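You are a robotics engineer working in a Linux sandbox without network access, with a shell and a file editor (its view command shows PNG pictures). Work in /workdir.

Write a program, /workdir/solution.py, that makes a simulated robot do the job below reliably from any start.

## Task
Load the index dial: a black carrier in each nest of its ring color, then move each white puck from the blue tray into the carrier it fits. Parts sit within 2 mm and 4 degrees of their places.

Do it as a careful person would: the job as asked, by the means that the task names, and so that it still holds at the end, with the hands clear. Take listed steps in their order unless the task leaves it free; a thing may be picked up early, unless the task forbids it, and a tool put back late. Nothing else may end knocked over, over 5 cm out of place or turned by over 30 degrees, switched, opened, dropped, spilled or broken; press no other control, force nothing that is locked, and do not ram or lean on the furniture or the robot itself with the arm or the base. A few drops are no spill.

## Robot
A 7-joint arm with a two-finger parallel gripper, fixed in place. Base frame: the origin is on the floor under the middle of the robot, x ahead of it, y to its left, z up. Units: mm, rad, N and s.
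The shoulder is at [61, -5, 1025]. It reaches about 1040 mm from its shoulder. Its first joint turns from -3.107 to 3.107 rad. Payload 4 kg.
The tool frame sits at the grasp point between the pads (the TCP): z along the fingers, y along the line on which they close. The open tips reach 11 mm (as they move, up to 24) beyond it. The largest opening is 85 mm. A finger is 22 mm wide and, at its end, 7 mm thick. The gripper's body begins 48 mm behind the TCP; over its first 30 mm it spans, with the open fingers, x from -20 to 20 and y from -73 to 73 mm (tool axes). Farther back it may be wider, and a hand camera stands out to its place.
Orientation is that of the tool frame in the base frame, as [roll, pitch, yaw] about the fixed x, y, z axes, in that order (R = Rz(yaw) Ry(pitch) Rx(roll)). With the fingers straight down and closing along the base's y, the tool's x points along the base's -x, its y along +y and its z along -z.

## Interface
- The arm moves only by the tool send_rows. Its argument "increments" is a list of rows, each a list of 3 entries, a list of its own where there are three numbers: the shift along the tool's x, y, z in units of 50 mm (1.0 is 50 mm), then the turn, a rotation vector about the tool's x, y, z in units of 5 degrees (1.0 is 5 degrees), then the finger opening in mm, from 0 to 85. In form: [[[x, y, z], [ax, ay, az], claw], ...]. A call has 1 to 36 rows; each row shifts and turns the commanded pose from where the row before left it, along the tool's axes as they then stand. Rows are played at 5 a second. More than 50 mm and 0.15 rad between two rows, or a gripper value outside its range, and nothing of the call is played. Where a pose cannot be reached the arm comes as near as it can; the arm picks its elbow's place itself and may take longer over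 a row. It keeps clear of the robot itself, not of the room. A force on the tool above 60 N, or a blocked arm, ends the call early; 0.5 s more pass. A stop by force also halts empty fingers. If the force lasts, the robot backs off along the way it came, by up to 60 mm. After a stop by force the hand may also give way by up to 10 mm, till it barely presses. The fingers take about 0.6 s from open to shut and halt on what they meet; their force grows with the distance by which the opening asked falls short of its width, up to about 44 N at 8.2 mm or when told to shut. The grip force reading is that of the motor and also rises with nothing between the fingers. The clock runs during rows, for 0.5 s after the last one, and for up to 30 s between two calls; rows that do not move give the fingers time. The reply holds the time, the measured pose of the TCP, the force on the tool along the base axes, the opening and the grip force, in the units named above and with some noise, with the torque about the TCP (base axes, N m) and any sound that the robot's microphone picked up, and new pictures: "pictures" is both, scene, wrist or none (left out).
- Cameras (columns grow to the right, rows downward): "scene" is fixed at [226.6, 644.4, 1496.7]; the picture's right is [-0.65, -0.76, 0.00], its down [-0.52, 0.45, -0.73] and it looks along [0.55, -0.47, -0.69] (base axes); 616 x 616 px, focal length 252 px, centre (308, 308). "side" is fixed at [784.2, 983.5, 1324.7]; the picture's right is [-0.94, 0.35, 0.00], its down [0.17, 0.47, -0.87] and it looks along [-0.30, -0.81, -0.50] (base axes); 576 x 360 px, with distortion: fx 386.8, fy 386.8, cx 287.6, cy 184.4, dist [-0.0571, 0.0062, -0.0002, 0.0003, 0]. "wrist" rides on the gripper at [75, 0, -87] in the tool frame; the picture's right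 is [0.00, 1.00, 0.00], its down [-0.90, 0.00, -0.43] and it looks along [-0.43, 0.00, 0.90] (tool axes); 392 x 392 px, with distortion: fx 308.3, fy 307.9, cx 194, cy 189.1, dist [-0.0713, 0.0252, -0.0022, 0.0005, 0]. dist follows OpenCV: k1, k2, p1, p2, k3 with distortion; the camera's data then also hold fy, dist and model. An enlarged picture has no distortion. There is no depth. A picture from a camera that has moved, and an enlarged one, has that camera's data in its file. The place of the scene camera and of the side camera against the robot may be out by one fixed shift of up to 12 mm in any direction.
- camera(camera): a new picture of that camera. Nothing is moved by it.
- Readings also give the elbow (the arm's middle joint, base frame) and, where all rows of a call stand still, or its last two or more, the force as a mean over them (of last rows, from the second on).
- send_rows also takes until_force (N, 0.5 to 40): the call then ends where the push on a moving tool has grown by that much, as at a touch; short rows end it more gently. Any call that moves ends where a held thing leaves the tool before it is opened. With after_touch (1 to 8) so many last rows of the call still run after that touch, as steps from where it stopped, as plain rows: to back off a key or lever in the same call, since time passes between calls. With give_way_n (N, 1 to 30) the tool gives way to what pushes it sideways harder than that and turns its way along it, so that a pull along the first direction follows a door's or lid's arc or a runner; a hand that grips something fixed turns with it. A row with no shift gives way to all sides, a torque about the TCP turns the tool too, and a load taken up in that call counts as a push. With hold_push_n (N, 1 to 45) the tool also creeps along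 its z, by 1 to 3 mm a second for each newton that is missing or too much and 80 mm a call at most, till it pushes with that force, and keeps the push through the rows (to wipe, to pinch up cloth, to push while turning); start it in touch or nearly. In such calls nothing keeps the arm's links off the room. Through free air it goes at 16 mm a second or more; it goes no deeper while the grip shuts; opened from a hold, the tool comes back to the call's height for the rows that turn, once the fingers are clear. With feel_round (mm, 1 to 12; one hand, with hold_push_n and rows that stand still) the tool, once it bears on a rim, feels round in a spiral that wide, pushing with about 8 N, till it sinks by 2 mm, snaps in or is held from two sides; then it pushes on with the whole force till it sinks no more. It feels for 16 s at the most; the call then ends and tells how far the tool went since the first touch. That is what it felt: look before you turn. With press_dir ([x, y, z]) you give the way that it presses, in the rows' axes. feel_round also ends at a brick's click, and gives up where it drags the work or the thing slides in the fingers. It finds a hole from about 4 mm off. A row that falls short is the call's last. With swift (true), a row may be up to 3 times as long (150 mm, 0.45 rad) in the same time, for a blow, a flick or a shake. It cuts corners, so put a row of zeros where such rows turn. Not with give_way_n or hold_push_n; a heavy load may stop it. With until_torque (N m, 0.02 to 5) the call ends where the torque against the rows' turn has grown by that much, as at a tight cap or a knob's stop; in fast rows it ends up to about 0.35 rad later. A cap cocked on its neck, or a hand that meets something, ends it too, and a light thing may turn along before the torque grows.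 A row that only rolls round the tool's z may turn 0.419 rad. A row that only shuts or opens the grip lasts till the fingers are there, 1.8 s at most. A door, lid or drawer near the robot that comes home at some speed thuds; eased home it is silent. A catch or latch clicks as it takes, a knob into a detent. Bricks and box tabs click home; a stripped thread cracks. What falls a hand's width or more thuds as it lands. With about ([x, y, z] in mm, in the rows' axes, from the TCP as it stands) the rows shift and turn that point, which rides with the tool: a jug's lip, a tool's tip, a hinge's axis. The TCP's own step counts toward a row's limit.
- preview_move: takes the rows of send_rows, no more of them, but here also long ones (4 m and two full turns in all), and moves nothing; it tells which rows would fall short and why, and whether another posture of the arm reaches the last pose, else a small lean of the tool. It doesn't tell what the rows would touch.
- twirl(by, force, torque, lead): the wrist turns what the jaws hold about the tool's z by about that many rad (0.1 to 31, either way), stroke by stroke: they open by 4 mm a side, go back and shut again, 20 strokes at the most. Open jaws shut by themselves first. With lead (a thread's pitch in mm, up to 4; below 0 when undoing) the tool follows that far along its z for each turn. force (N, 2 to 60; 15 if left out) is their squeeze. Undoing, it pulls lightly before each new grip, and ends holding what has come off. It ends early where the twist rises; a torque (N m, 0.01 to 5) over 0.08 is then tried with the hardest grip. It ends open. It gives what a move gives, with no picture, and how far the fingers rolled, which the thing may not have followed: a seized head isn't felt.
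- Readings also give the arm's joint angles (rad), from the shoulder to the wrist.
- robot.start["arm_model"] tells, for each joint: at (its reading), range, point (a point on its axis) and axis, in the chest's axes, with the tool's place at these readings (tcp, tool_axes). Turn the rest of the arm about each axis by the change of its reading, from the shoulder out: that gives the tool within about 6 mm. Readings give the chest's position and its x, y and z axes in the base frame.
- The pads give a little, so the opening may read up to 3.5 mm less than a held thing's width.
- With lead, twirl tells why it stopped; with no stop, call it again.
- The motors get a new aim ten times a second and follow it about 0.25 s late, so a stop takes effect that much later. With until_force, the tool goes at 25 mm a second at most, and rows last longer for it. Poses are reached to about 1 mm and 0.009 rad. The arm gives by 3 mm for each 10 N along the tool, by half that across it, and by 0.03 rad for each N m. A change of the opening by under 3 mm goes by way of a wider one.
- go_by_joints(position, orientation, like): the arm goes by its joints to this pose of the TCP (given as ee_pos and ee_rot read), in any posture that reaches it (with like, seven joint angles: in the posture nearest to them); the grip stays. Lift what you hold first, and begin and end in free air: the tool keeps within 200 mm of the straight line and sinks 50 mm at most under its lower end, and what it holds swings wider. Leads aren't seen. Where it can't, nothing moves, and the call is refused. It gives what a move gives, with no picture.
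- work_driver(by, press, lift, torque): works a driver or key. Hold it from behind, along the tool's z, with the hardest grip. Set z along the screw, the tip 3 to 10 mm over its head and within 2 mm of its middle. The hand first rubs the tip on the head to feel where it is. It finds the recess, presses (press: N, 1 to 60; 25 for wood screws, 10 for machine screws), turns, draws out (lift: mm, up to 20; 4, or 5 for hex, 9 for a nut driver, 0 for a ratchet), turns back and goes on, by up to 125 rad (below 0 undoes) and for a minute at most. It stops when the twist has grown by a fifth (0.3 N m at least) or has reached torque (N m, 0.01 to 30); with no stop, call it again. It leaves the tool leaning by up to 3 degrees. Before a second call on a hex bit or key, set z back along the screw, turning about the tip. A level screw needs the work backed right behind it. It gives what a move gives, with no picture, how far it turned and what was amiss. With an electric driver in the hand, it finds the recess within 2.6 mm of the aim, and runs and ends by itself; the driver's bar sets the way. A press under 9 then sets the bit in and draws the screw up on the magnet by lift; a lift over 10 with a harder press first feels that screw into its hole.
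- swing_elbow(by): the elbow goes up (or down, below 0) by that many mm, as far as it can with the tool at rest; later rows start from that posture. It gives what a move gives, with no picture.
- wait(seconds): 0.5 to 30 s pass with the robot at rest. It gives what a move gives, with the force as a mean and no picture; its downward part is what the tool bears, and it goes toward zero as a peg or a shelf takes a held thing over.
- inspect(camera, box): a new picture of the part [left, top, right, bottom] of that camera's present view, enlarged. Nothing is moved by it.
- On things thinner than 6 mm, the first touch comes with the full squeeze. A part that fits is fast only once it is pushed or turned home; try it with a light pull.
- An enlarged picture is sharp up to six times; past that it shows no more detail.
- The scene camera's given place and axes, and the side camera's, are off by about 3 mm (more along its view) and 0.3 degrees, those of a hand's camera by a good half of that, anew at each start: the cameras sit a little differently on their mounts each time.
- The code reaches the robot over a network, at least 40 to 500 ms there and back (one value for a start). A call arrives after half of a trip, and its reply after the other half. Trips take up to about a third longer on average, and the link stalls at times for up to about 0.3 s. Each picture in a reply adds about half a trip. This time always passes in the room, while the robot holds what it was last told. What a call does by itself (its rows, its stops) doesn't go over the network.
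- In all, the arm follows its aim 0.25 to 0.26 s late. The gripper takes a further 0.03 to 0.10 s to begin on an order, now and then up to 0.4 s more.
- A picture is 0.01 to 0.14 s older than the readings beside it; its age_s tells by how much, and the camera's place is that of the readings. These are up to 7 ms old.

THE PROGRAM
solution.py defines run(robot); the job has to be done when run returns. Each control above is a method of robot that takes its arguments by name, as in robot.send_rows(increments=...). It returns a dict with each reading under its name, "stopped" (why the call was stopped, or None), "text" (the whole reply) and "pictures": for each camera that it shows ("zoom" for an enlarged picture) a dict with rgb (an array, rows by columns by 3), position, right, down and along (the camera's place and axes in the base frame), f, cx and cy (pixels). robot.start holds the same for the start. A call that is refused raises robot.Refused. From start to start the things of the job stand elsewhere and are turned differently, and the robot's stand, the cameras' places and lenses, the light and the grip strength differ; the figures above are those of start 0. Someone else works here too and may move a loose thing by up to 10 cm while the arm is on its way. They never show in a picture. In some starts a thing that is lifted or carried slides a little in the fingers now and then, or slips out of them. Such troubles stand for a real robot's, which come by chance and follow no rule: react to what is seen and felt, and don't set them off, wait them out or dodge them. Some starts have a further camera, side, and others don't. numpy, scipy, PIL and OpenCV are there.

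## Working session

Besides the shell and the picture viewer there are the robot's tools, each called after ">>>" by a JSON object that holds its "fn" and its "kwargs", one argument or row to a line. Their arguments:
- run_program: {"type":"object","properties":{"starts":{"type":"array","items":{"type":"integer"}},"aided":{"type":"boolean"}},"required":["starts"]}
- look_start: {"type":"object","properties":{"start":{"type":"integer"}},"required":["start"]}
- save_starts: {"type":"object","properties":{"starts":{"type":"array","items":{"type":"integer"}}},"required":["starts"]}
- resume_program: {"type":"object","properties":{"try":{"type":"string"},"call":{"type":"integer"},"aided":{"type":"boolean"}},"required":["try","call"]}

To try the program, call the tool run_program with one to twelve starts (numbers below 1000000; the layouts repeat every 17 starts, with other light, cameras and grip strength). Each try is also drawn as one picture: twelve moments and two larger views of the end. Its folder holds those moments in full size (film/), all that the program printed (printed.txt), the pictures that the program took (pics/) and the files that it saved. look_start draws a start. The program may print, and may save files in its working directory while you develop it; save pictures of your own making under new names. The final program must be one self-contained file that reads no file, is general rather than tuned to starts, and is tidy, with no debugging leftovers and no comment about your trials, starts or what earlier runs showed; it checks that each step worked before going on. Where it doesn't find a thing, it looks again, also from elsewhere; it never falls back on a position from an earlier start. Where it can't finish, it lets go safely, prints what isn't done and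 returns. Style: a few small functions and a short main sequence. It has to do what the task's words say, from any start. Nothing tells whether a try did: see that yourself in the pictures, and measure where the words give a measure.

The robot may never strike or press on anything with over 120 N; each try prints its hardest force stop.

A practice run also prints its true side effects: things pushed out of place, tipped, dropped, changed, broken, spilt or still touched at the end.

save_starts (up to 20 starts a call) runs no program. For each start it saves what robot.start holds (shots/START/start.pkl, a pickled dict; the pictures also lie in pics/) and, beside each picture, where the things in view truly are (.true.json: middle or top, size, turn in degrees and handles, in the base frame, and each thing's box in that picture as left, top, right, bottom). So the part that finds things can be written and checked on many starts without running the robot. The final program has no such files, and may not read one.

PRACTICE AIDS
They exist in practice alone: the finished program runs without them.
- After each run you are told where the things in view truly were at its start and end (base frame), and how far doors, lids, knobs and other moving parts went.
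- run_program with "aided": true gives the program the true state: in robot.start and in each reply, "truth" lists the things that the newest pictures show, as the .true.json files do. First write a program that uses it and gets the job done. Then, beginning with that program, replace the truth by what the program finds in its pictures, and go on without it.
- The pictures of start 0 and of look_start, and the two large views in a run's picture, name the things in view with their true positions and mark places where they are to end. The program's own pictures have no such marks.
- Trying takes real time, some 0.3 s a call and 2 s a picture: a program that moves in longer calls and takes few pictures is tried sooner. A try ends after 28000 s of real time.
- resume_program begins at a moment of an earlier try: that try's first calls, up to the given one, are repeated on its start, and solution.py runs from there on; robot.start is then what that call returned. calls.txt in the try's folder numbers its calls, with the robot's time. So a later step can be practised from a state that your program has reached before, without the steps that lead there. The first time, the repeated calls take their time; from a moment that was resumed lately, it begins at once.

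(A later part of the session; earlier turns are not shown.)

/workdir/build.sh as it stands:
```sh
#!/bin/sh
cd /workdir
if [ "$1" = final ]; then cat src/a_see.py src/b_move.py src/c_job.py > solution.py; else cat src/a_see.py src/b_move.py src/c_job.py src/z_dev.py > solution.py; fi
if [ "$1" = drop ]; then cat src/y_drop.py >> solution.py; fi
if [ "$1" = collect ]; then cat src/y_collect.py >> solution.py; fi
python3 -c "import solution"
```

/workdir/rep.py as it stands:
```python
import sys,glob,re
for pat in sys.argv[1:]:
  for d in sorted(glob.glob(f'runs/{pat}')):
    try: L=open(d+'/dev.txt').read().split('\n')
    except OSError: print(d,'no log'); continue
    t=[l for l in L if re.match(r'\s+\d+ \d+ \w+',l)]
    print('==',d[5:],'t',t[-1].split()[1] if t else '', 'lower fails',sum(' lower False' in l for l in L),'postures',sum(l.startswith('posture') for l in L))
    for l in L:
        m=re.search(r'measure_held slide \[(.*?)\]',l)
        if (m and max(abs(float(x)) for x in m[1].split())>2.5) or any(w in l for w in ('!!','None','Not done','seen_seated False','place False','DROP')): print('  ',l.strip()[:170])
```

>>> {"fn": "run_program", "kwargs": {
  "starts": [33,34,35,36,37,38,39,40,41,42]
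}}

```text
start 33: the program ran to its end; ended at 506 s after 353 calls; force stops 0; side effects: none; picture: runs/012_start33/film.png
truly, at the start (base frame, mm): small test carrier middle [495.0, 360.0, 804.0], turned 37.0 degrees; small test puck middle [571.0, -217.0, 808.0], turned -80.0 degrees; medium test carrier middle [525.0, 116.0, 804.0], turned 138.0 degrees; medium test puck middle [662.0, -276.0, 808.0], turned -80.0 degrees; large test carrier middle [594.0, 436.0, 804.0], turned -171.0 degrees; large test puck middle [559.0, -144.0, 808.0], turned -80.0 degrees; small test carrier middle [666.0, 298.0, 804.0], turned 137.0 degrees; small test puck middle [653.0, -136.0, 808.0], turned -17.0 degrees; medium test carrier middle [761.0, 35.0, 804.0], turned 70.0 degrees; medium test puck middle [626.0, -201.0, 808.0], turned -82.0 degrees; large test carrier middle [573.0, 251.0, 804.0], turned -97.0 degrees; large test puck middle [570.0, -301.0, 808.0], turned 29.0 degrees
truly, at the end (base frame, mm): small test carrier middle [605.0, 64.0, 836.0], turned 27.0 degrees; small test puck middle [571.0, -217.0, 808.0], turned -80.0 degrees; medium test carrier middle [548.0, 31.0, 836.0], turned -131.0 degrees; medium test puck middle [662.0, -276.0, 808.0], turned -80.0 degrees; large test carrier middle [662.0, 30.0, 836.0], turned 85.0 degrees; large test puck middle [662.0, 30.0, 849.0], turned -80.0 degrees; small test carrier middle [604.0, -69.0, 836.0], turned 111.0 degrees; small test puck middle [605.0, 64.0, 849.0], turned -5.0 degrees; medium test carrier middle [662.0, -35.0, 836.0], turned 142.0 degrees; medium test puck middle [548.0, 31.0, 849.0], turned -2.0 degrees; large test carrier middle [547.0, -35.0, 836.0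], turned 117.0 degrees; large test puck middle [547.0, -35.0, 849.0], turned -18.0 degrees; infeed tray middle [610.0, -208.0, 800.0], turned -80.0 degrees; notepad middle [815.0, -130.0, 799.0], turned -87.0 degrees
truly, parts that move: emergency stop knob slides from 0 (shut) to 8 (open) mm: 0 at the start, 0 to 0 on the way, 0 at the end; bench scale tare button slides from 0 (shut) to 2 (open) mm: -0 at the start, -0 to -0 on the way, -0 at the end
Not done: no red puck could be seated. Not seated: red puck, yellow puck, green puck.

start 34: the program ran to its end; ended at 536 s after 332 calls; force stops 0; side effects: none; picture: runs/012_start34/film.png
truly, at the start (base frame, mm): small test carrier middle [571.0, 419.0, 804.0], turned 148.0 degrees; small test puck middle [509.0, -141.0, 808.0], turned -94.0 degrees; medium test carrier middle [750.0, 284.0, 804.0], turned 113.0 degrees; medium test puck middle [584.0, -219.0, 808.0], turned -94.0 degrees; large test carrier middle [449.0, 515.0, 804.0], turned 103.0 degrees; large test puck middle [514.0, -68.0, 808.0], turned -94.0 degrees; small test carrier middle [632.0, 553.0, 804.0], turned 24.0 degrees; small test puck middle [579.0, -81.0, 808.0], turned -74.0 degrees; medium test carrier middle [485.0, 231.0, 804.0], turned 92.0 degrees; medium test puck middle [589.0, -146.0, 808.0], turned -94.0 degrees; large test carrier middle [577.0, 310.0, 804.0], turned -3.0 degrees; large test puck middle [504.0, -214.0, 808.0], turned -94.0 degrees
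truly, at the end (base frame, mm): small test carrier middle [554.0, 32.0, 836.0], turned 127.0 degrees; small test puck middle [555.0, 32.0, 849.0], turned -76.0 degrees; medium test carrier middle [497.0, 130.0, 836.0], turned 114.0 degrees; medium test puck middle [612.0, 65.0, 849.0], turned 42.0 degrees; large test carrier middle [611.0, 132.0, 836.0], turned 20.0 degrees; large test puck middle [612.0, 132.0, 849.0], turned -77.0 degrees; small test carrier middle [554.0, 164.0, 836.0], turned -20.0 degrees; small test puck middle [554.0, 164.0, 849.0], turned -64.0 degrees; medium test carrier middle [612.0, 65.0, 836.0], turned 56.0 degrees; medium test puck middle [497.0, 131.0, 849.0], turned -18.0 degrees; large test carrier middle [498.0, 64.0, 836.0], turned -111.0 degrees; large test puck middle [498.0, 65.0, 849.0], turned -68.0 degrees; infeed tray middle [549.0, -141.0, 800.0], turned -94.0 degrees; notepad middle [765.0, -30.0, 799.0], turned -87.0 degrees; rubber stamp middle [770.0, -210.0, 834.0], turned -90.0 degrees; puck middle [923.0, 186.0, 808.0], turned -90.0 degrees
truly, parts that move: zero button slides from 0 (shut) to 4 (open) mm: -0 at the start, -0 to -0 on the way, -0 at the end; read button slides from 0 (shut) to 4 (open) mm: -0 at the start, -0 to -0 on the way, -0 at the end

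start 35: the program ran to its end; ended at 507 s after 328 calls; force stops 0; side effects: none; picture: runs/012_start35/film.png
truly, at the start (base frame, mm): small test carrier middle [670.0, 27.0, 804.0], turned -125.0 degrees; small test puck middle [488.0, -339.0, 808.0], turned -92.0 degrees; medium test carrier middle [541.0, 96.0, 804.0], turned 44.0 degrees; medium test puck middle [551.0, -407.0, 808.0], turned 16.0 degrees; large test carrier middle [515.0, 206.0, 804.0], turned -78.0 degrees; large test puck middle [502.0, -264.0, 808.0], turned 121.0 degrees; small test carrier middle [540.0, 331.0, 804.0], turned -67.0 degrees; small test puck middle [570.0, -268.0, 808.0], turned -92.0 degrees; medium test carrier middle [615.0, 202.0, 804.0], turned -140.0 degrees; medium test puck middle [568.0, -341.0, 808.0], turned -92.0 degrees; large test carrier middle [444.0, 27.0, 804.0], turned -167.0 degrees; large test puck middle [486.0, -412.0, 808.0], turned -92.0 degrees; ring gauge middle [755.0, 230.0, 802.0], turned -90.0 degrees
truly, at the end (base frame, mm): small test carrier middle [555.0, -168.0, 836.0], turned 159.0 degrees; small test puck middle [555.0, -169.0, 849.0], turned -53.0 degrees; medium test carrier middle [612.0, -135.0, 836.0], turned 79.0 degrees; medium test puck middle [612.0, -135.0, 849.0], turned 93.0 degrees; large test carrier middle [610.0, -69.0, 836.0], turned -161.0 degrees; large test puck middle [610.0, -69.0, 849.0], turned 137.0 degrees; small test carrier middle [554.0, -37.0, 836.0], turned -79.0 degrees; small test puck middle [555.0, -37.0, 849.0], turned -63.0 degrees; medium test carrier middle [496.0, -69.0, 836.0], turned -99.0 degrees; medium test puck middle [496.0, -69.0, 849.0], turned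 3.0 degrees; large test carrier middle [498.0, -135.0, 836.0], turned 128.0 degrees; large test puck middle [498.0, -135.0, 849.0], turned -70.0 degrees; infeed tray middle [528.0, -338.0, 800.0], turned -92.0 degrees; notepad middle [765.0, -230.0, 799.0], turned -87.0 degrees; rubber stamp middle [770.0, -410.0, 834.0], turned -90.0 degrees; puck middle [923.0, -14.0, 808.0], turned -90.0 degrees
truly, parts that move: zero button slides from 0 (shut) to 4 (open) mm: -0 at the start, -0 to -0 on the way, -0 at the end; emergency stop knob slides from 0 (shut) to 8 (open) mm: 0 at the start, 0 to 0 on the way, 0 at the end

start 36: the program ran to its end; ended at 487 s after 320 calls; force stops 0; side effects: none; picture: runs/012_start36/film.png
truly, at the start (base frame, mm): small test carrier middle [581.0, 54.0, 804.0], turned 124.0 degrees; small test puck middle [606.0, -325.0, 808.0], turned -79.0 degrees; medium test carrier middle [767.0, -33.0, 804.0], turned -122.0 degrees; medium test puck middle [724.0, -389.0, 808.0], turned -80.0 degrees; large test carrier middle [636.0, 324.0, 804.0], turned -12.0 degrees; large test puck middle [593.0, -253.0, 808.0], turned -79.0 degrees; small test carrier middle [696.0, 164.0, 804.0], turned -25.0 degrees; small test puck middle [658.0, -240.0, 808.0], turned -83.0 degrees; medium test carrier middle [565.0, 230.0, 804.0], turned -113.0 degrees; medium test puck middle [685.0, -310.0, 808.0], turned -79.0 degrees; large test carrier middle [582.0, 149.0, 804.0], turned -90.0 degrees; large test puck middle [620.0, -397.0, 808.0], turned -79.0 degrees; infeed tray middle [645.0, -315.0, 800.0], turned -79.0 degrees
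truly, at the end (base frame, mm): small test carrier middle [655.0, -168.0, 836.0], turned 110.0 degrees; small test puck middle [654.0, -168.0, 849.0], turned -49.0 degrees; medium test carrier middle [711.0, -134.0, 836.0], turned -96.0 degrees; medium test puck middle [711.0, -134.0, 849.0], turned -42.0 degrees; large test carrier middle [711.0, -69.0, 836.0], turned -72.0 degrees; large test puck middle [711.0, -70.0, 849.0], turned -76.0 degrees; small test carrier middle [654.0, -36.0, 836.0], turned -100.0 degrees; small test puck middle [654.0, -36.0, 849.0], turned -38.0 degrees; medium test carrier middle [596.0, -69.0, 836.0], turned -78.0 degrees; medium test puck middle [596.0, -69.0, 849.0], turned 7.0 degrees; large test carrier middle [597.0, -136.0, 836.0], turned -167.0 degrees; large test puck middle [597.0, -135.0, 849.0], turned -74.0 degrees; infeed tray middle [645.0, -315.0, 800.0], turned -79.0 degrees; notepad middle [865.0, -230.0, 799.0], turned -87.0 degrees; rubber stamp middle [870.0, -410.0, 834.0], turned -90.0 degrees; puck middle [1023.0, -14.0, 808.0], turned -90.0 degrees
truly, parts that move: zero button slides from 0 (shut) to 4 (open) mm: -0 at the start, -0 to -0 on the way, -0 at the end; read button slides from 0 (shut) to 4 (open) mm: -0 at the start, -0 to -0 on the way, -0 at the end

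start 37: the program ran to its end; ended at 434 s after 304 calls; force stops 0; side effects: none; picture: runs/012_start37/film.png
truly, at the start (base frame, mm): small test carrier middle [527.0, 339.0, 804.0], turned -102.0 degrees; small test puck middle [426.0, -120.0, 808.0], turned -58.0 degrees; medium test carrier middle [454.0, 231.0, 804.0], turned 22.0 degrees; medium test puck middle [553.0, -189.0, 808.0], turned 33.0 degrees; large test carrier middle [456.0, 535.0, 804.0], turned -2.0 degrees; large test puck middle [445.0, -49.0, 808.0], turned -85.0 degrees; small test carrier middle [547.0, 428.0, 804.0], turned 88.0 degrees; small test puck middle [547.0, -27.0, 808.0], turned -52.0 degrees; medium test carrier middle [592.0, 246.0, 804.0], turned -37.0 degrees; medium test puck middle [531.0, -114.0, 808.0], turned -85.0 degrees; large test carrier middle [434.0, 343.0, 804.0], turned 11.0 degrees; large test puck middle [459.0, -195.0, 808.0], turned -85.0 degrees; infeed tray middle [491.0, -116.0, 800.0], turned -85.0 degrees
truly, at the end (base frame, mm): small test carrier middle [504.0, 32.0, 836.0], turned -137.0 degrees; small test puck middle [504.0, 31.0, 849.0], turned 29.0 degrees; medium test carrier middle [447.0, 131.0, 836.0], turned -23.0 degrees; medium test puck middle [560.0, 66.0, 849.0], turned 99.0 degrees; large test carrier middle [560.0, 131.0, 836.0], turned -115.0 degrees; large test puck middle [561.0, 131.0, 849.0], turned -77.0 degrees; small test carrier middle [504.0, 163.0, 836.0], turned 47.0 degrees; small test puck middle [503.0, 163.0, 849.0], turned 34.0 degrees; medium test carrier middle [561.0, 66.0, 836.0], turned -2.0 degrees; medium test puck middle [446.0, 131.0, 849.0], turned -11.0 degrees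; large test carrier middle [447.0, 64.0, 836.0], turned -90.0 degrees; large test puck middle [446.0, 63.0, 849.0], turned -73.0 degrees; infeed tray middle [491.0, -116.0, 800.0], turned -85.0 degrees; notepad middle [715.0, -30.0, 799.0], turned -87.0 degrees; rubber stamp middle [720.0, -210.0, 834.0], turned -90.0 degrees; puck middle [873.0, 186.0, 808.0], turned -90.0 degrees
truly, parts that move: bench scale tare button slides from 0 (shut) to 2 (open) mm: -0 at the start, -0 to -0 on the way, -0 at the end; emergency stop knob slides from 0 (shut) to 8 (open) mm: 0 at the start, 0 to 0 on the way, 0 at the end

start 38: the program ran to its end; ended at 561 s after 382 calls; force stops 0; side effects: none; picture: runs/012_start38/film.png
truly, at the start (base frame, mm): small test carrier middle [589.0, 80.0, 804.0], turned -59.0 degrees; small test puck middle [646.0, -229.0, 808.0], turned -173.0 degrees; medium test carrier middle [748.0, 408.0, 804.0], turned -23.0 degrees; medium test puck middle [701.0, -313.0, 808.0], turned -90.0 degrees; large test carrier middle [647.0, 302.0, 804.0], turned 87.0 degrees; large test puck middle [620.0, -167.0, 808.0], turned -90.0 degrees; small test carrier middle [696.0, 74.0, 804.0], turned 168.0 degrees; small test puck middle [700.0, -166.0, 808.0], turned -90.0 degrees; medium test carrier middle [599.0, 199.0, 804.0], turned -167.0 degrees; medium test puck middle [701.0, -240.0, 808.0], turned -90.0 degrees; large test carrier middle [689.0, 216.0, 804.0], turned 13.0 degrees; large test puck middle [608.0, -300.0, 808.0], turned 77.0 degrees; infeed tray middle [661.0, -237.0, 800.0], turned -90.0 degrees
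truly, at the end (base frame, mm): small test carrier middle [654.0, -118.0, 836.0], turned -12.0 degrees; small test puck middle [654.0, -118.0, 849.0], turned -151.0 degrees; medium test carrier middle [597.0, -18.0, 836.0], turned 6.0 degrees; medium test puck middle [711.0, -84.0, 849.0], turned 41.0 degrees; large test carrier middle [711.0, -20.0, 836.0], turned 22.0 degrees; large test puck middle [712.0, -20.0, 849.0], turned -46.0 degrees; small test carrier middle [655.0, 14.0, 836.0], turned 112.0 degrees; small test puck middle [654.0, 15.0, 849.0], turned -34.0 degrees; medium test carrier middle [711.0, -84.0, 836.0], turned -127.0 degrees; medium test puck middle [597.0, -18.0, 849.0], turned -10.0 degrees; large test carrier middle [596.0, -85.0, 836.0], turned -86.0 degrees; large test puck middle [596.0, -86.0, 849.0], turned 23.0 degrees; infeed tray middle [660.0, -238.0, 800.0], turned -90.0 degrees; notepad middle [865.0, -180.0, 799.0], turned -87.0 degrees; rubber stamp middle [870.0, -360.0, 834.0], turned -90.0 degrees; bench scale tare button middle [1004.0, -215.0, 814.0], slid to -0.0 (shut 0.0, open 2.0)
truly, parts that move: bench scale tare button slides from 0 (shut) to 2 (open) mm: -0 at the start, -0 to -0 on the way, -0 at the end; zero button slides from 0 (shut) to 4 (open) mm: -0 at the start, -0 to -0 on the way, -0 at the end; read button slides from 0 (shut) to 4 (open) mm: -0 at the start, -0 to -0 on the way, -0 at the end

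start 39: the program ran to its end; ended at 487 s after 317 calls; force stops 0; side effects: none; picture: runs/012_start39/film.png
truly, at the start (base frame, mm): small test carrier middle [663.0, 81.0, 804.0], turned 71.0 degrees; small test puck middle [558.0, -257.0, 808.0], turned -92.0 degrees; medium test carrier middle [647.0, 280.0, 804.0], turned 176.0 degrees; medium test puck middle [615.0, -334.0, 808.0], turned -9.0 degrees; large test carrier middle [502.0, 368.0, 804.0], turned -102.0 degrees; large test puck middle [561.0, -184.0, 808.0], turned -92.0 degrees; small test carrier middle [652.0, 173.0, 804.0], turned -58.0 degrees; small test puck middle [640.0, -187.0, 808.0], turned -92.0 degrees; medium test carrier middle [664.0, 371.0, 804.0], turned -104.0 degrees; medium test puck middle [638.0, -260.0, 808.0], turned -92.0 degrees; large test carrier middle [541.0, 157.0, 804.0], turned -50.0 degrees; large test puck middle [555.0, -331.0, 808.0], turned -92.0 degrees
truly, at the end (base frame, mm): small test carrier middle [604.0, -119.0, 836.0], turned 18.0 degrees; small test puck middle [604.0, -119.0, 849.0], turned -64.0 degrees; medium test carrier middle [661.0, -85.0, 836.0], turned -124.0 degrees; medium test puck middle [661.0, -85.0, 849.0], turned 133.0 degrees; large test carrier middle [661.0, -20.0, 836.0], turned 173.0 degrees; large test puck middle [661.0, -21.0, 849.0], turned -57.0 degrees; small test carrier middle [604.0, 13.0, 836.0], turned -97.0 degrees; small test puck middle [604.0, 13.0, 849.0], turned -67.0 degrees; medium test carrier middle [547.0, -19.0, 836.0], turned -74.0 degrees; medium test puck middle [547.0, -19.0, 849.0], turned -8.0 degrees; large test carrier middle [546.0, -85.0, 836.0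], turned -128.0 degrees; large test puck middle [547.0, -86.0, 849.0], turned -111.0 degrees; infeed tray middle [598.0, -256.0, 800.0], turned -92.0 degrees; notepad middle [815.0, -180.0, 799.0], turned -87.0 degrees; rubber stamp middle [820.0, -360.0, 834.0], turned -90.0 degrees; bench scale tare button middle [954.0, -215.0, 814.0], slid to -0.0 (shut 0.0, open 2.0)
truly, parts that move: bench scale tare button slides from 0 (shut) to 2 (open) mm: -0 at the start, -0 to -0 on the way, -0 at the end; zero button slides from 0 (shut) to 4 (open) mm: -0 at the start, -0 to -0 on the way, -0 at the end; read button slides from 0 (shut) to 4 (open) mm: -0 at the start, -0 to -0 on the way, -0 at the end

start 40: the program ran to its end; ended at 466 s after 347 calls; force stops 0; side effects: none; picture: runs/012_start40/film.png
truly, at the start (base frame, mm): small test carrier middle [482.0, 315.0, 804.0], turned 178.0 degrees; small test puck middle [420.0, -318.0, 808.0], turned -78.0 degrees; medium test carrier middle [459.0, 91.0, 804.0], turned -173.0 degrees; medium test puck middle [514.0, -373.0, 808.0], turned -78.0 degrees; large test carrier middle [481.0, 195.0, 804.0], turned -25.0 degrees; large test puck middle [405.0, -246.0, 808.0], turned -78.0 degrees; small test carrier middle [362.0, 17.0, 804.0], turned 136.0 degrees; small test puck middle [493.0, -215.0, 808.0], turned 11.0 degrees; medium test carrier middle [549.0, 43.0, 804.0], turned -52.0 degrees; medium test puck middle [522.0, -302.0, 808.0], turned 1.0 degrees; large test carrier middle [396.0, 311.0, 804.0], turned 122.0 degrees; large test puck middle [436.0, -390.0, 808.0], turned -78.0 degrees; ring gauge middle [655.0, 230.0, 802.0], turned -90.0 degrees; infeed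 tray middle [459.0, -307.0, 800.0], turned -78.0 degrees; notepad middle [665.0, -230.0, 799.0], turned -87.0 degrees
truly, at the end (base frame, mm): small test carrier middle [454.0, -36.0, 836.0], turned 133.0 degrees; small test puck middle [455.0, -168.0, 849.0], turned -37.0 degrees; medium test carrier middle [397.0, -69.0, 836.0], turned -148.0 degrees; medium test puck middle [511.0, -135.0, 849.0], turned 45.0 degrees; large test carrier middle [397.0, -135.0, 836.0], turned -102.0 degrees; large test puck middle [512.0, -70.0, 849.0], turned -80.0 degrees; small test carrier middle [454.0, -169.0, 836.0], turned 96.0 degrees; small test puck middle [454.0, -36.0, 849.0], turned 75.0 degrees; medium test carrier middle [512.0, -135.0, 836.0], turned 12.0 degrees; medium test puck middle [397.0, -69.0, 849.0], turned 139.0 degrees; large test carrier middle [512.0, -69.0, 836.0], turned 15.0 degrees; large test puck middle [398.0, -135.0, 849.0], turned -70.0 degrees; infeed tray middle [459.0, -307.0, 800.0], turned -78.0 degrees; notepad middle [665.0, -230.0, 799.0], turned -87.0 degrees; rubber stamp middle [670.0, -410.0, 834.0], turned -90.0 degrees; bench scale tare button middle [804.0, -265.0, 814.0], slid to -0.0 (shut 0.0, open 2.0)
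truly, parts that move: bench scale tare button slides from 0 (shut) to 2 (open) mm: -0 at the start, -0 to -0 on the way, -0 at the end; zero button slides from 0 (shut) to 4 (open) mm: -0 at the start, -0 to -0 on the way, -0 at the end; read button slides from 0 (shut) to 4 (open) mm: -0 at the start, -0 to -0 on the way, -0 at the end

start 41: the program ran to its end; ended at 509 s after 355 calls; force stops 0; side effects: none; picture: runs/012_start41/film.png
truly, at the start (base frame, mm): small test carrier middle [698.0, 403.0, 804.0], turned 52.0 degrees; small test puck middle [628.0, -272.0, 808.0], turned -90.0 degrees; medium test carrier middle [607.0, 113.0, 804.0], turned 119.0 degrees; medium test puck middle [728.0, -340.0, 808.0], turned 123.0 degrees; large test carrier middle [574.0, 249.0, 804.0], turned -79.0 degrees; large test puck middle [619.0, -183.0, 808.0], turned -77.0 degrees; small test carrier middle [704.0, 217.0, 804.0], turned 160.0 degrees; small test puck middle [708.0, -198.0, 808.0], turned -90.0 degrees; medium test carrier middle [740.0, 102.0, 804.0], turned -86.0 degrees; medium test puck middle [698.0, -266.0, 808.0], turned -49.0 degrees; large test carrier middle [591.0, 337.0, 804.0], turned 174.0 degrees; large test puck middle [628.0, -345.0, 808.0], turned -90.0 degrees
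truly, at the end (base frame, mm): small test carrier middle [655.0, 14.0, 836.0], turned 20.0 degrees; small test puck middle [656.0, -118.0, 849.0], turned -64.0 degrees; medium test carrier middle [597.0, -20.0, 836.0], turned -146.0 degrees; medium test puck middle [713.0, -85.0, 849.0], turned -173.0 degrees; large test carrier middle [598.0, -85.0, 836.0], turned -148.0 degrees; large test puck middle [712.0, -19.0, 849.0], turned -44.0 degrees; small test carrier middle [655.0, -118.0, 836.0], turned 163.0 degrees; small test puck middle [655.0, 14.0, 849.0], turned -74.0 degrees; medium test carrier middle [712.0, -85.0, 836.0], turned -39.0 degrees; medium test puck middle [598.0, -20.0, 849.0], turned 33.0 degrees; large test carrier middle [712.0, -19.0, 836.0], turned 111.0 degrees; large test puck middle [597.0, -85.0, 849.0], turned -74.0 degrees; infeed tray middle [668.0, -269.0, 800.0], turned -90.0 degrees; notepad middle [865.0, -180.0, 799.0], turned -87.0 degrees; rubber stamp middle [870.0, -360.0, 834.0], turned -90.0 degrees; puck middle [1023.0, 36.0, 808.0], turned -90.0 degrees
truly, parts that move: emergency stop knob slides from 0 (shut) to 8 (open) mm: 0 at the start, 0 to 0 on the way, 0 at the end

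start 42: the program ran to its end; ended at 555 s after 396 calls; force stops 0; side effects: none; picture: runs/012_start42/film.png
truly, at the start (base frame, mm): small test carrier middle [556.0, 180.0, 804.0], turned -19.0 degrees; small test puck middle [436.0, -255.0, 808.0], turned -90.0 degrees; medium test carrier middle [615.0, 69.0, 804.0], turned -110.0 degrees; medium test puck middle [522.0, -307.0, 808.0], turned 97.0 degrees; large test carrier middle [427.0, 435.0, 804.0], turned -20.0 degrees; large test puck middle [455.0, -174.0, 808.0], turned 17.0 degrees; small test carrier middle [510.0, 334.0, 804.0], turned -89.0 degrees; small test puck middle [515.0, -181.0, 808.0], turned -90.0 degrees; medium test carrier middle [445.0, 150.0, 804.0], turned 21.0 degrees; medium test puck middle [520.0, -242.0, 808.0], turned 94.0 degrees; large test carrier middle [428.0, 253.0, 804.0], turned -89.0 degrees; large test puck middle [436.0, -329.0, 808.0], turned -90.0 degrees; infeed tray middle [476.0, -252.0, 800.0], turned -90.0 degrees; notepad middle [715.0, -130.0, 799.0], turned -87.0 degrees
truly, at the end (base frame, mm): small test carrier middle [503.0, -67.0, 836.0], turned -39.0 degrees; small test puck middle [436.0, -255.0, 808.0], turned -90.0 degrees; medium test carrier middle [562.0, -35.0, 836.0], turned -80.0 degrees; medium test puck middle [522.0, -307.0, 808.0], turned 97.0 degrees; large test carrier middle [562.0, 31.0, 836.0], turned -177.0 degrees; large test puck middle [561.0, 31.0, 849.0], turned 48.0 degrees; small test carrier middle [504.0, 64.0, 836.0], turned -103.0 degrees; small test puck middle [505.0, 63.0, 849.0], turned -68.0 degrees; medium test carrier middle [447.0, 31.0, 836.0], turned -1.0 degrees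; medium test puck middle [447.0, 30.0, 849.0], turned -178.0 degrees; large test carrier middle [448.0, -35.0, 836.0], turned -161.0 degrees; large test puck middle [448.0, -35.0, 849.0], turned -37.0 degrees; infeed tray middle [476.0, -252.0, 800.0], turned -90.0 degrees; notepad middle [715.0, -130.0, 799.0], turned -87.0 degrees; rubber stamp middle [720.0, -310.0, 834.0], turned -90.0 degrees
truly, parts that move: bench scale tare button slides from 0 (shut) to 2 (open) mm: -0 at the start, -0 to -0 on the way, -0 at the end; zero button slides from 0 (shut) to 4 (open) mm: -0 at the start, -0 to -0 on the way, -0 at the end; emergency stop knob slides from 0 (shut) to 8 (open) mm: 0 at the start, 0 to 0 on the way, 0 at the end
Not done: no red puck could be seated. Not seated: red puck, yellow puck, green puck.
```

```bash
cd /workdir && ls runs/012_start33 && ls runs/012_start33/pics | tail -60 | tr '\n' ' ' && tail -70 runs/012_start33/calls.txt | cut -c1-110
```

```text
calls.txt
film
film.png
pics
printed.txt
solution.py
290_wrist.json 290_wrist.png 293_zoom.json 293_zoom.png 295_zoom.json 295_zoom.png 299_zoom.json 299_zoom.png 306_zoom.json 306_zoom.png 308_zoom.json 308_zoom.png 311_wrist.json 311_wrist.png 313_zoom.json 313_zoom.png 316_zoom.json 316_zoom.png 320_zoom.json 320_zoom.png 330_zoom.json 330_zoom.png 332_zoom.json 332_zoom.png 334_wrist.json 334_wrist.png 336_zoom.json 336_zoom.png 339_zoom.json 339_zoom.png 343_zoom.json 343_zoom.png 353_zoom.json 353_zoom.png 355_zoom.json 355_zoom.png 357_wrist.json 357_wrist.png 359_zoom.json 359_zoom.png 362_zoom.json 362_zoom.png 366_zoom.json 366_zoom.png 373_zoom.json 373_zoom.png 375_zoom.json 375_zoom.png 377_wrist.json 377_wrist.png 379_zoom.json 379_zoom.png 382_zoom.json 382_zoom.png 386_zoom.json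 386_zoom.png 394_zoom.json 394_zoom.png 396_zoom.json 396_zoom.png 284 421.1 s send_rows
285 422.9 s send_rows
286 425.0 s send_rows
287 425.9 s send_rows
288 427.2 s send_rows
289 427.3 s inspect
290 430.1 s send_rows
291 430.3 s inspect
292 431.5 s send_rows
293 431.7 s camera
294 434.7 s send_rows
295 434.9 s inspect
296 437.1 s send_rows
297 438.2 s send_rows
298 438.4 s inspect
299 440.2 s send_rows
300 441.4 s send_rows
301 442.5 s send_rows
302 442.7 s inspect
303 444.6 s send_rows
304 445.6 s send_rows
305 446.7 s send_rows
306 447.8 s send_rows
307 450.0 s send_rows
308 451.7 s send_rows
309 452.6 s send_rows
310 453.8 s send_rows
311 454.0 s inspect
312 456.9 s send_rows
313 457.1 s inspect
314 458.3 s send_rows
315 458.5 s camera
316 461.6 s send_rows
317 461.7 s inspect
318 463.9 s send_rows
319 465.0 s send_rows
320 465.2 s inspect
321 467.0 s send_rows
322 468.2 s send_rows
323 469.3 s send_rows
324 469.5 s inspect
325 471.4 s send_rows
326 473.2 s send_rows
327 475.3 s send_rows
328 476.2 s send_rows
329 477.5 s send_rows
330 477.6 s inspect
331 480.4 s send_rows
332 480.6 s inspect
333 481.8 s send_rows
334 482.0 s camera
335 485.1 s send_rows
336 485.3 s inspect
337 487.4 s send_rows
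338 488.5 s send_rows
339 488.7 s inspect
340 490.5 s send_rows
341 491.8 s send_rows
342 492.8 s send_rows
343 493.0 s inspect
344 494.9 s send_rows
345 495.9 s send_rows
346 497.8 s send_rows
347 499.9 s send_rows
348 500.8 s send_rows
349 502.1 s send_rows
350 502.2 s inspect
351 505.0 s send_rows
352 505.2 s inspect
353 506.4 s send_rows
```

View /workdir/runs/012_start33/film.png

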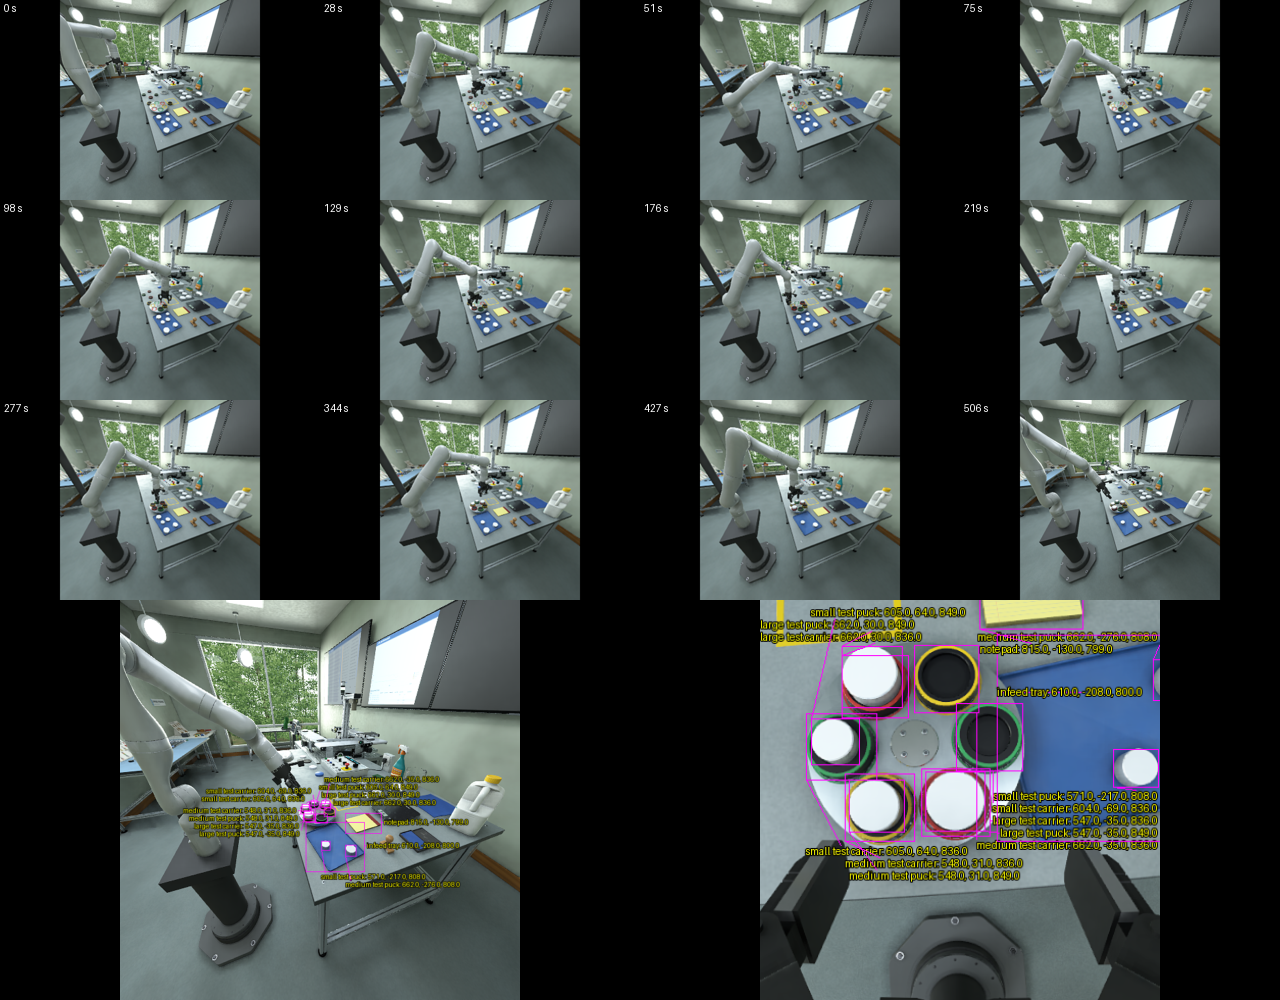

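```bash
cd /workdir && cat runs/012_start33/pics/394_zoom.json | tr -d ' \n' | cut -c1-600; echo; ls runs/012_start42/pics | tail -24 | tr '\n' ' '
python3 - <<'E'
import cv2,numpy as np
T=[cv2.resize(cv2.imread(f),(480,480)) for f in ['runs/012_start33/pics/394_zoom.png','runs/012_start33/pics/396_zoom.png']]
import glob
Z=sorted(glob.glob('runs/012_start42/pics/*zoom.png'))[-2:]
T+=[cv2.resize(cv2.imread(f),(480,480)) for f in Z]
cv2.imwrite('t_33.png',np.vstack([np.hstack(T[:2]),np.hstack(T[2:])]))
E
```

```text
{"position":[591.1,-108.1,1039.5],"right":[-0.8652,-0.5014,0.0011],"down":[-0.4527,0.7823,0.4277],"along":[-0.2154,0.3696,-0.9039],"f":803.7,"cx":192.1,"cy":199.7,"age_s":0.034}

396_wrist.json 396_wrist.png 398_zoom.json 398_zoom.png 403_zoom.json 403_zoom.png 407_zoom.json 407_zoom.png 417_zoom.json 417_zoom.png 419_zoom.json 419_zoom.png 421_wrist.json 421_wrist.png 423_zoom.json 423_zoom.png 426_zoom.json 426_zoom.png 430_zoom.json 430_zoom.png 438_zoom.json 438_zoom.png 440_zoom.json 440_zoom.png 
```

View /workdir/t_33.png

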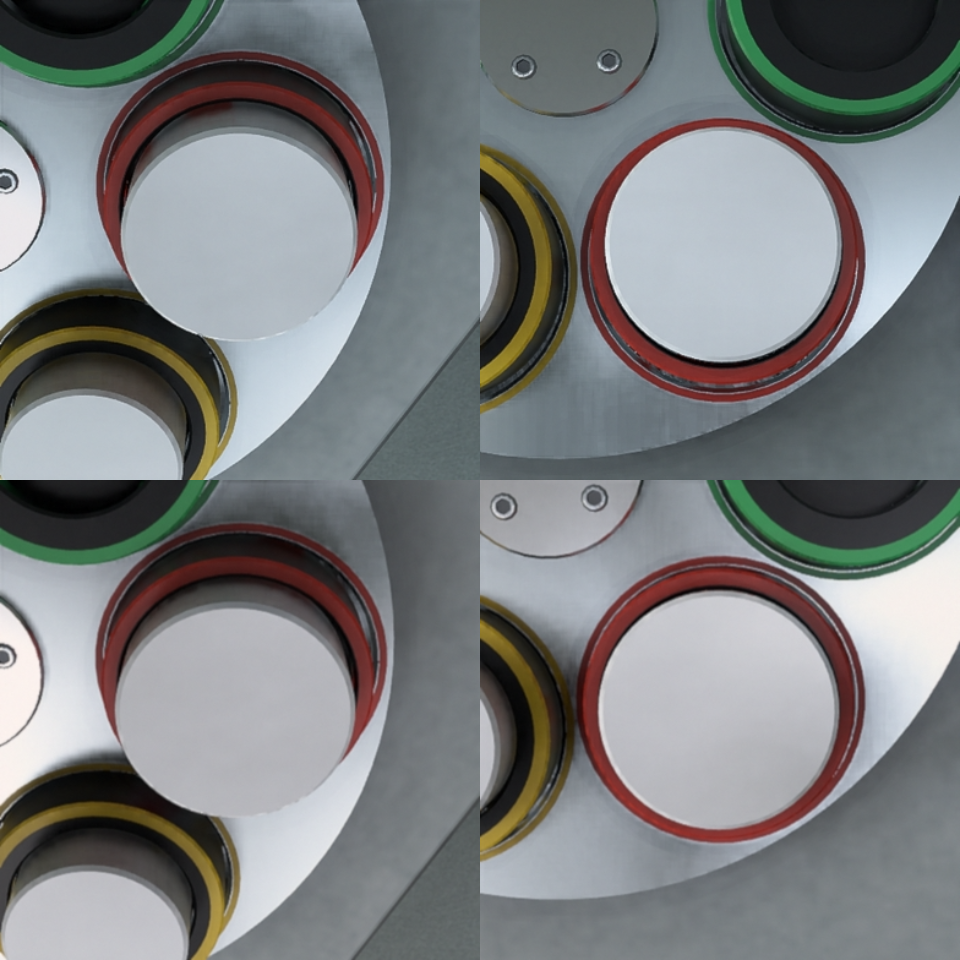

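```bash
cd /workdir && ./build.sh
```

```text
(no output)
```

>>> {"fn": "run_program", "kwargs": {
  "starts": [33,42],
  "aided": true
}}

```text
start 33: the program ran to its end; ended at 595 s after 416 calls; force stops 0; side effects: none; picture: runs/013_start33/film.png
truly, at the start (base frame, mm): small test carrier middle [495.0, 360.0, 804.0], turned 37.0 degrees; small test puck middle [571.0, -217.0, 808.0], turned -80.0 degrees; medium test carrier middle [525.0, 116.0, 804.0], turned 138.0 degrees; medium test puck middle [662.0, -276.0, 808.0], turned -80.0 degrees; large test carrier middle [594.0, 436.0, 804.0], turned -171.0 degrees; large test puck middle [559.0, -144.0, 808.0], turned -80.0 degrees; small test carrier middle [666.0, 298.0, 804.0], turned 137.0 degrees; small test puck middle [653.0, -136.0, 808.0], turned -17.0 degrees; medium test carrier middle [761.0, 35.0, 804.0], turned 70.0 degrees; medium test puck middle [626.0, -201.0, 808.0], turned -82.0 degrees; large test carrier middle [573.0, 251.0, 804.0], turned -97.0 degrees; large test puck middle [570.0, -301.0, 808.0], turned 29.0 degrees
truly, at the end (base frame, mm): small test carrier middle [605.0, 64.0, 836.0], turned 27.0 degrees; small test puck middle [604.0, -69.0, 849.0], turned -57.0 degrees; medium test carrier middle [547.0, 32.0, 836.0], turned -116.0 degrees; medium test puck middle [661.0, -36.0, 849.0], turned 49.0 degrees; large test carrier middle [662.0, 31.0, 836.0], turned 90.0 degrees; large test puck middle [662.0, 30.0, 849.0], turned -87.0 degrees; small test carrier middle [604.0, -68.0, 836.0], turned 110.0 degrees; small test puck middle [604.0, 63.0, 849.0], turned -32.0 degrees; medium test carrier middle [661.0, -35.0, 836.0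], turned 142.0 degrees; medium test puck middle [548.0, 32.0, 849.0], turned -18.0 degrees; large test carrier middle [547.0, -36.0, 836.0], turned 154.0 degrees; large test puck middle [548.0, -36.0, 849.0], turned -30.0 degrees; infeed tray middle [610.0, -208.0, 800.0], turned -80.0 degrees; notepad middle [815.0, -130.0, 799.0], turned -87.0 degrees; rubber stamp middle [820.0, -310.0, 834.0], turned -90.0 degrees; bench scale tare button middle [954.0, -165.0, 814.0], slid to -0.0 (shut 0.0, open 2.0)
truly, parts that move: emergency stop knob slides from 0 (shut) to 8 (open) mm: 0 at the start, 0 to 0 on the way, 0 at the end; bench scale tare button slides from 0 (shut) to 2 (open) mm: -0 at the start, -0 to -0 on the way, -0 at the end

start 42: the program ran to its end; ended at 503 s after 343 calls; force stops 0; side effects: none; picture: runs/013_start42/film.png
truly, at the start (base frame, mm): small test carrier middle [556.0, 180.0, 804.0], turned -19.0 degrees; small test puck middle [436.0, -255.0, 808.0], turned -90.0 degrees; medium test carrier middle [615.0, 69.0, 804.0], turned -110.0 degrees; medium test puck middle [522.0, -307.0, 808.0], turned 97.0 degrees; large test carrier middle [427.0, 435.0, 804.0], turned -20.0 degrees; large test puck middle [455.0, -174.0, 808.0], turned 17.0 degrees; small test carrier middle [510.0, 334.0, 804.0], turned -89.0 degrees; small test puck middle [515.0, -181.0, 808.0], turned -90.0 degrees; medium test carrier middle [445.0, 150.0, 804.0], turned 21.0 degrees; medium test puck middle [520.0, -242.0, 808.0], turned 94.0 degrees; large test carrier middle [428.0, 253.0, 804.0], turned -89.0 degrees; large test puck middle [436.0, -329.0, 808.0], turned -90.0 degrees; infeed tray middle [476.0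, -252.0, 800.0], turned -90.0 degrees; notepad middle [715.0, -130.0, 799.0], turned -87.0 degrees
truly, at the end (base frame, mm): small test carrier middle [505.0, -68.0, 836.0], turned -39.0 degrees; small test puck middle [504.0, -68.0, 849.0], turned -56.0 degrees; medium test carrier middle [562.0, -35.0, 836.0], turned -103.0 degrees; medium test puck middle [562.0, -34.0, 849.0], turned -170.0 degrees; large test carrier middle [561.0, 30.0, 836.0], turned -122.0 degrees; large test puck middle [562.0, 30.0, 849.0], turned 48.0 degrees; small test carrier middle [504.0, 64.0, 836.0], turned -131.0 degrees; small test puck middle [505.0, 64.0, 849.0], turned -68.0 degrees; medium test carrier middle [448.0, 31.0, 836.0], turned 45.0 degrees; medium test puck middle [447.0, 31.0, 849.0], turned -177.0 degrees; large test carrier middle [447.0, -35.0, 836.0], turned 168.0 degrees; large test puck middle [447.0, -36.0, 849.0], turned -63.0 degrees; notepad middle [715.0, -130.0, 799.0], turned -87.0 degrees; infeed tray middle [476.0, -252.0, 800.0], turned -90.0 degrees; rubber stamp middle [720.0, -310.0, 834.0], turned -90.0 degrees; bench scale tare button middle [854.0, -165.0, 814.0], slid to -0.0 (shut 0.0, open 2.0)
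truly, parts that move: bench scale tare button slides from 0 (shut) to 2 (open) mm: -0 at the start, -0 to -0 on the way, -0 at the end; zero button slides from 0 (shut) to 4 (open) mm: -0 at the start, -0 to -0 on the way, -0 at the end; emergency stop knob slides from 0 (shut) to 8 (open) mm: 0 at the start, 0 to 0 on the way, 0 at the end
```

```bash
cd /workdir && python3 rep.py '013*'; grep -hE 'seen_seated [cp] |check_dial' runs/013_start33/dev.txt | cut -c1-150; echo; grep -hE 'seen_seated p |check_dial p' runs/013_start42/dev.txt | cut -c1-150
```

```text
== 013_start33 t 583 lower fails 0 postures 1
   258 384 seen_seated False
   277 408 seen_seated False
   303 442 pick None w 58.3
   327 473 seen_seated False
   !! 339 send_rows 487.0 [546.2, -36.7, 901.0] 36.4 ['stopped in row 1: the held thing left the tool; the commanded pose is now the measured one']
   339 487 place False
== 013_start42 t 490 lower fails 0 postures 1
   62 108 place False
   !! 63 send_rows 109.0 [562.5, -36.5, 884.0] 46.1 ['stopped in row 1: the held thing left the tool; the commanded pose is now the measured one']
   155 239 pick None w 68.0
   231 344 measure_held slide [0.2 0.  3.7] p y [-0.1  0.  14.4] t1.6 m0.76
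   325 477 measure_held slide [ 0.6 -0.   3.6] p g [ 0.8 -0.  15. ] t0.9 m0.81
    45 seen_seated c g [604.1 -68.6 845.1] t0.2 m1.00 d [ 0.1 -0.1  0.3]  true-d [ 0.1 -0.6  0.1] t0
    67 seen_seated c y [661.8 -35.9 844.5] t0.3 m1.00 d [ 0.5 -0.1 -0.3]  true-d [-0.2 -0.9 -0.5] t0
    90 seen_seated c r [547.3 -36.2 845.7] t0.9 m1.00 d [ 0.3 -0.8  0.9]  true-d [ 0.3 -1.3  0.7] t0
    112 seen_seated c r [661.5  30.2 845.3] t0.7 m1.00 d [ 0.1 -0.1  0.5]  true-d [-0.5 -0.9  0.3] t0
    136 seen_seated c y [547.7  30.7 844.4] t0.2 m1.00 d [ 0.5  0.1 -0.4]  true-d [ 0.7 -0.4 -0.6] t0
    158 seen_seated c g [604.6  63.1 845.4] t0.1 m1.00 d [ 0.2 -0.4  0.6]  true-d [-0.3 -0.9  0.4] t0
    164 check_dial c g [604.1 -68.4 844.8] t0.6 m0.80 d [0.2 0.2 0. ]  true-d [ 0.1 -0.3 -0.2] t0
    164 check_dial c y [661.7 -35.7 844.9] t0.8 m0.82 d [0.5 0.  0.1]  true-d [-0.4 -0.6 -0.1] t0
    164 check_dial c r [547.4 -35.9 844.8] t0.7 m0.79 d [ 0.4 -0.5  0. ]  true-d [ 0.4 -0.8 -0.2] t0
    164 check_dial c r [662.   30.  844.9] t0.7 m0.90 d [ 0.5 -0.3  0.1]  true-d [-0.1 -1.1 -0.1] t0
    164 check_dial c y [547.5  31.1 844.9] t0.6 m0.84 d [0.4 0.5 0.1]  true-d [ 0.6  0.  -0.1] t0
    164 check_dial c g [605.1  63.3 844.9] t0.5 m0.91 d [ 0.7 -0.2  0.1]  true-d [ 0.1 -0.8 -0.1] t0
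    196 seen_seated p g [604.2  62.6 859.4] t0.1 m0.88 d [-0.2 -0.8  0.7]  true-d [ 0.2 -0.4  0.9] t0
    215 seen_seated p y [547.8  31.5 859.5] t2.7 m0.81 d [0.7 0.9 0.7]  true-d [-0.6 -0.5  1. ] t0
    234 seen_seated p r [661.5  29.6 859.6] t4.5 m0.72 d [ 0.  -0.6  0.8]  true-d [-0.4 -1.1  1.1] t0
    258 seen_seated p r [547.7 -35.9 861. ] t5.6 m0.78 d [ 0.7 -0.5  2.2]  true-d [ 0.1 -0.7  2.6] t0
    277 seen_seated p r [547.4 -36.6 861.3] t6.0 m0.67 d [ 0.5 -1.2  2.5]  true-d [-0.4 -1.6  2.8] t0
    327 seen_seated p r [547.6 -36.3 860.5] t5.4 m0.81 d [ 0.6 -0.9  1.7]  true-d [-0.2 -1.1  2.1] t0
    363 seen_seated p r [547.5 -36.5 860.3] t5.1 m0.85 d [ 0.5 -1.1  1.5]  true-d [-0.4 -1.3  1.8] t0
    389 seen_seated p y [661.2 -36.4 858.2] t0.7 m0.92 d [-0.  -0.7 -0.6]  true-d [ 0.2 -0.3 -0.3] t0
    409 seen_seated p g [604.1 -69.4 858.8] t1.0 m0.88 d [ 0.1 -0.9 -0. ]  true-d [ 0.1 -0.6  0.3] t0
    415 check_dial p g [604.5  63.  859.5] t3.5 m0.60 d [ 0.1 -0.5  0.7]  true-d [ 0.5 -0.6  1. ] t0
    415 check_dial p y [547.9  31.9 858.8] t0.3 m0.85 d [0.8 1.3 0. ]  true-d [-0.1 -0.1  0.3] t0
    415 check_dial p r [662.   29.5 858.6] t3.6 m0.62 d [ 0.5 -0.8 -0.2]  true-d [ 0.3 -1.   0.1] t0
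    415 check_dial p r [547.9 -36.6 858.8] t0.3 m0.75 d [ 1.  -1.2  0. ]  true-d [-0.1 -0.6  0.3] t0
    415 check_dial p y [660.9 -36.3 858.8] t0.8 m0.85 d [-0.3 -0.6  0. ]  true-d [-0.1 -0.2  0.3] t0
    415 check_dial p g [604.1 -69.  859. ] t0.2 m0.90 d [ 0.1 -0.4  0.2]  true-d [0.  0.  0.5] t0

    218 seen_seated p g [505.1  64.1 859.3] t0.7 m0.94 d [0.7 0.1 0.4]  true-d [ 0.1 -0.1  0.8] t0
    242 seen_seated p y [447.3  30.9 858.4] t1.0 m0.96 d [ 0.1 -0.1 -0.4]  true-d [ 0.2  0.1 -0.1] t0
    266 seen_seated p r [562.5  30.2 860.2] t5.0 m0.90 d [ 1.  -0.7  1.4]  true-d [ 0.6 -0.6  1.7] t0
    290 seen_seated p r [447.6 -35.5 860.4] t4.7 m0.88 d [ 0.5 -0.5  1.6]  true-d [ 0.9 -0.3  1.9] t0
    313 seen_seated p y [562.8 -34.7 858.8] t0.3 m0.91 d [1.4 0.4 0. ]  true-d [ 0.9 -0.7  0.3] t0
    336 seen_seated p g [504.5 -67.9 859.2] t1.2 m0.93 d [0.3 0.1 0.4]  true-d [ 0.6 -0.1  0.7] t0
    342 check_dial p g [505.   64.5 859.4] t3.9 m0.76 d [0.7 0.5 0.6]  true-d [-0.  -0.2  1. ] t0
    342 check_dial p y [447.2  31.2 858.8] t0.9 m0.74 d [ 0.1  0.2 -0.1]  true-d [0.2 0.1 0.3] t0
    342 check_dial p r [562.6  30.2 858.6] t1.7 m0.72 d [ 1.1 -0.7 -0.3]  true-d [ 0.7 -0.1  0.1] t0
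    342 check_dial p r [447.6 -35.7 858.6] t0.2 m0.77 d [ 0.4 -0.8 -0.2]  true-d [0.5 0.2 0.1] t0
    342 check_dial p y [562.6 -34.4 858.8] t0.3 m0.88 d [ 1.2  0.6 -0.1]  true-d [ 0.7 -0.4  0.3] t0
    342 check_dial p g [504.4 -67.8 859. ] t0.6 m0.98 d [0.2 0.3 0.2]  true-d [0.3 0.2 0.5] t0
```

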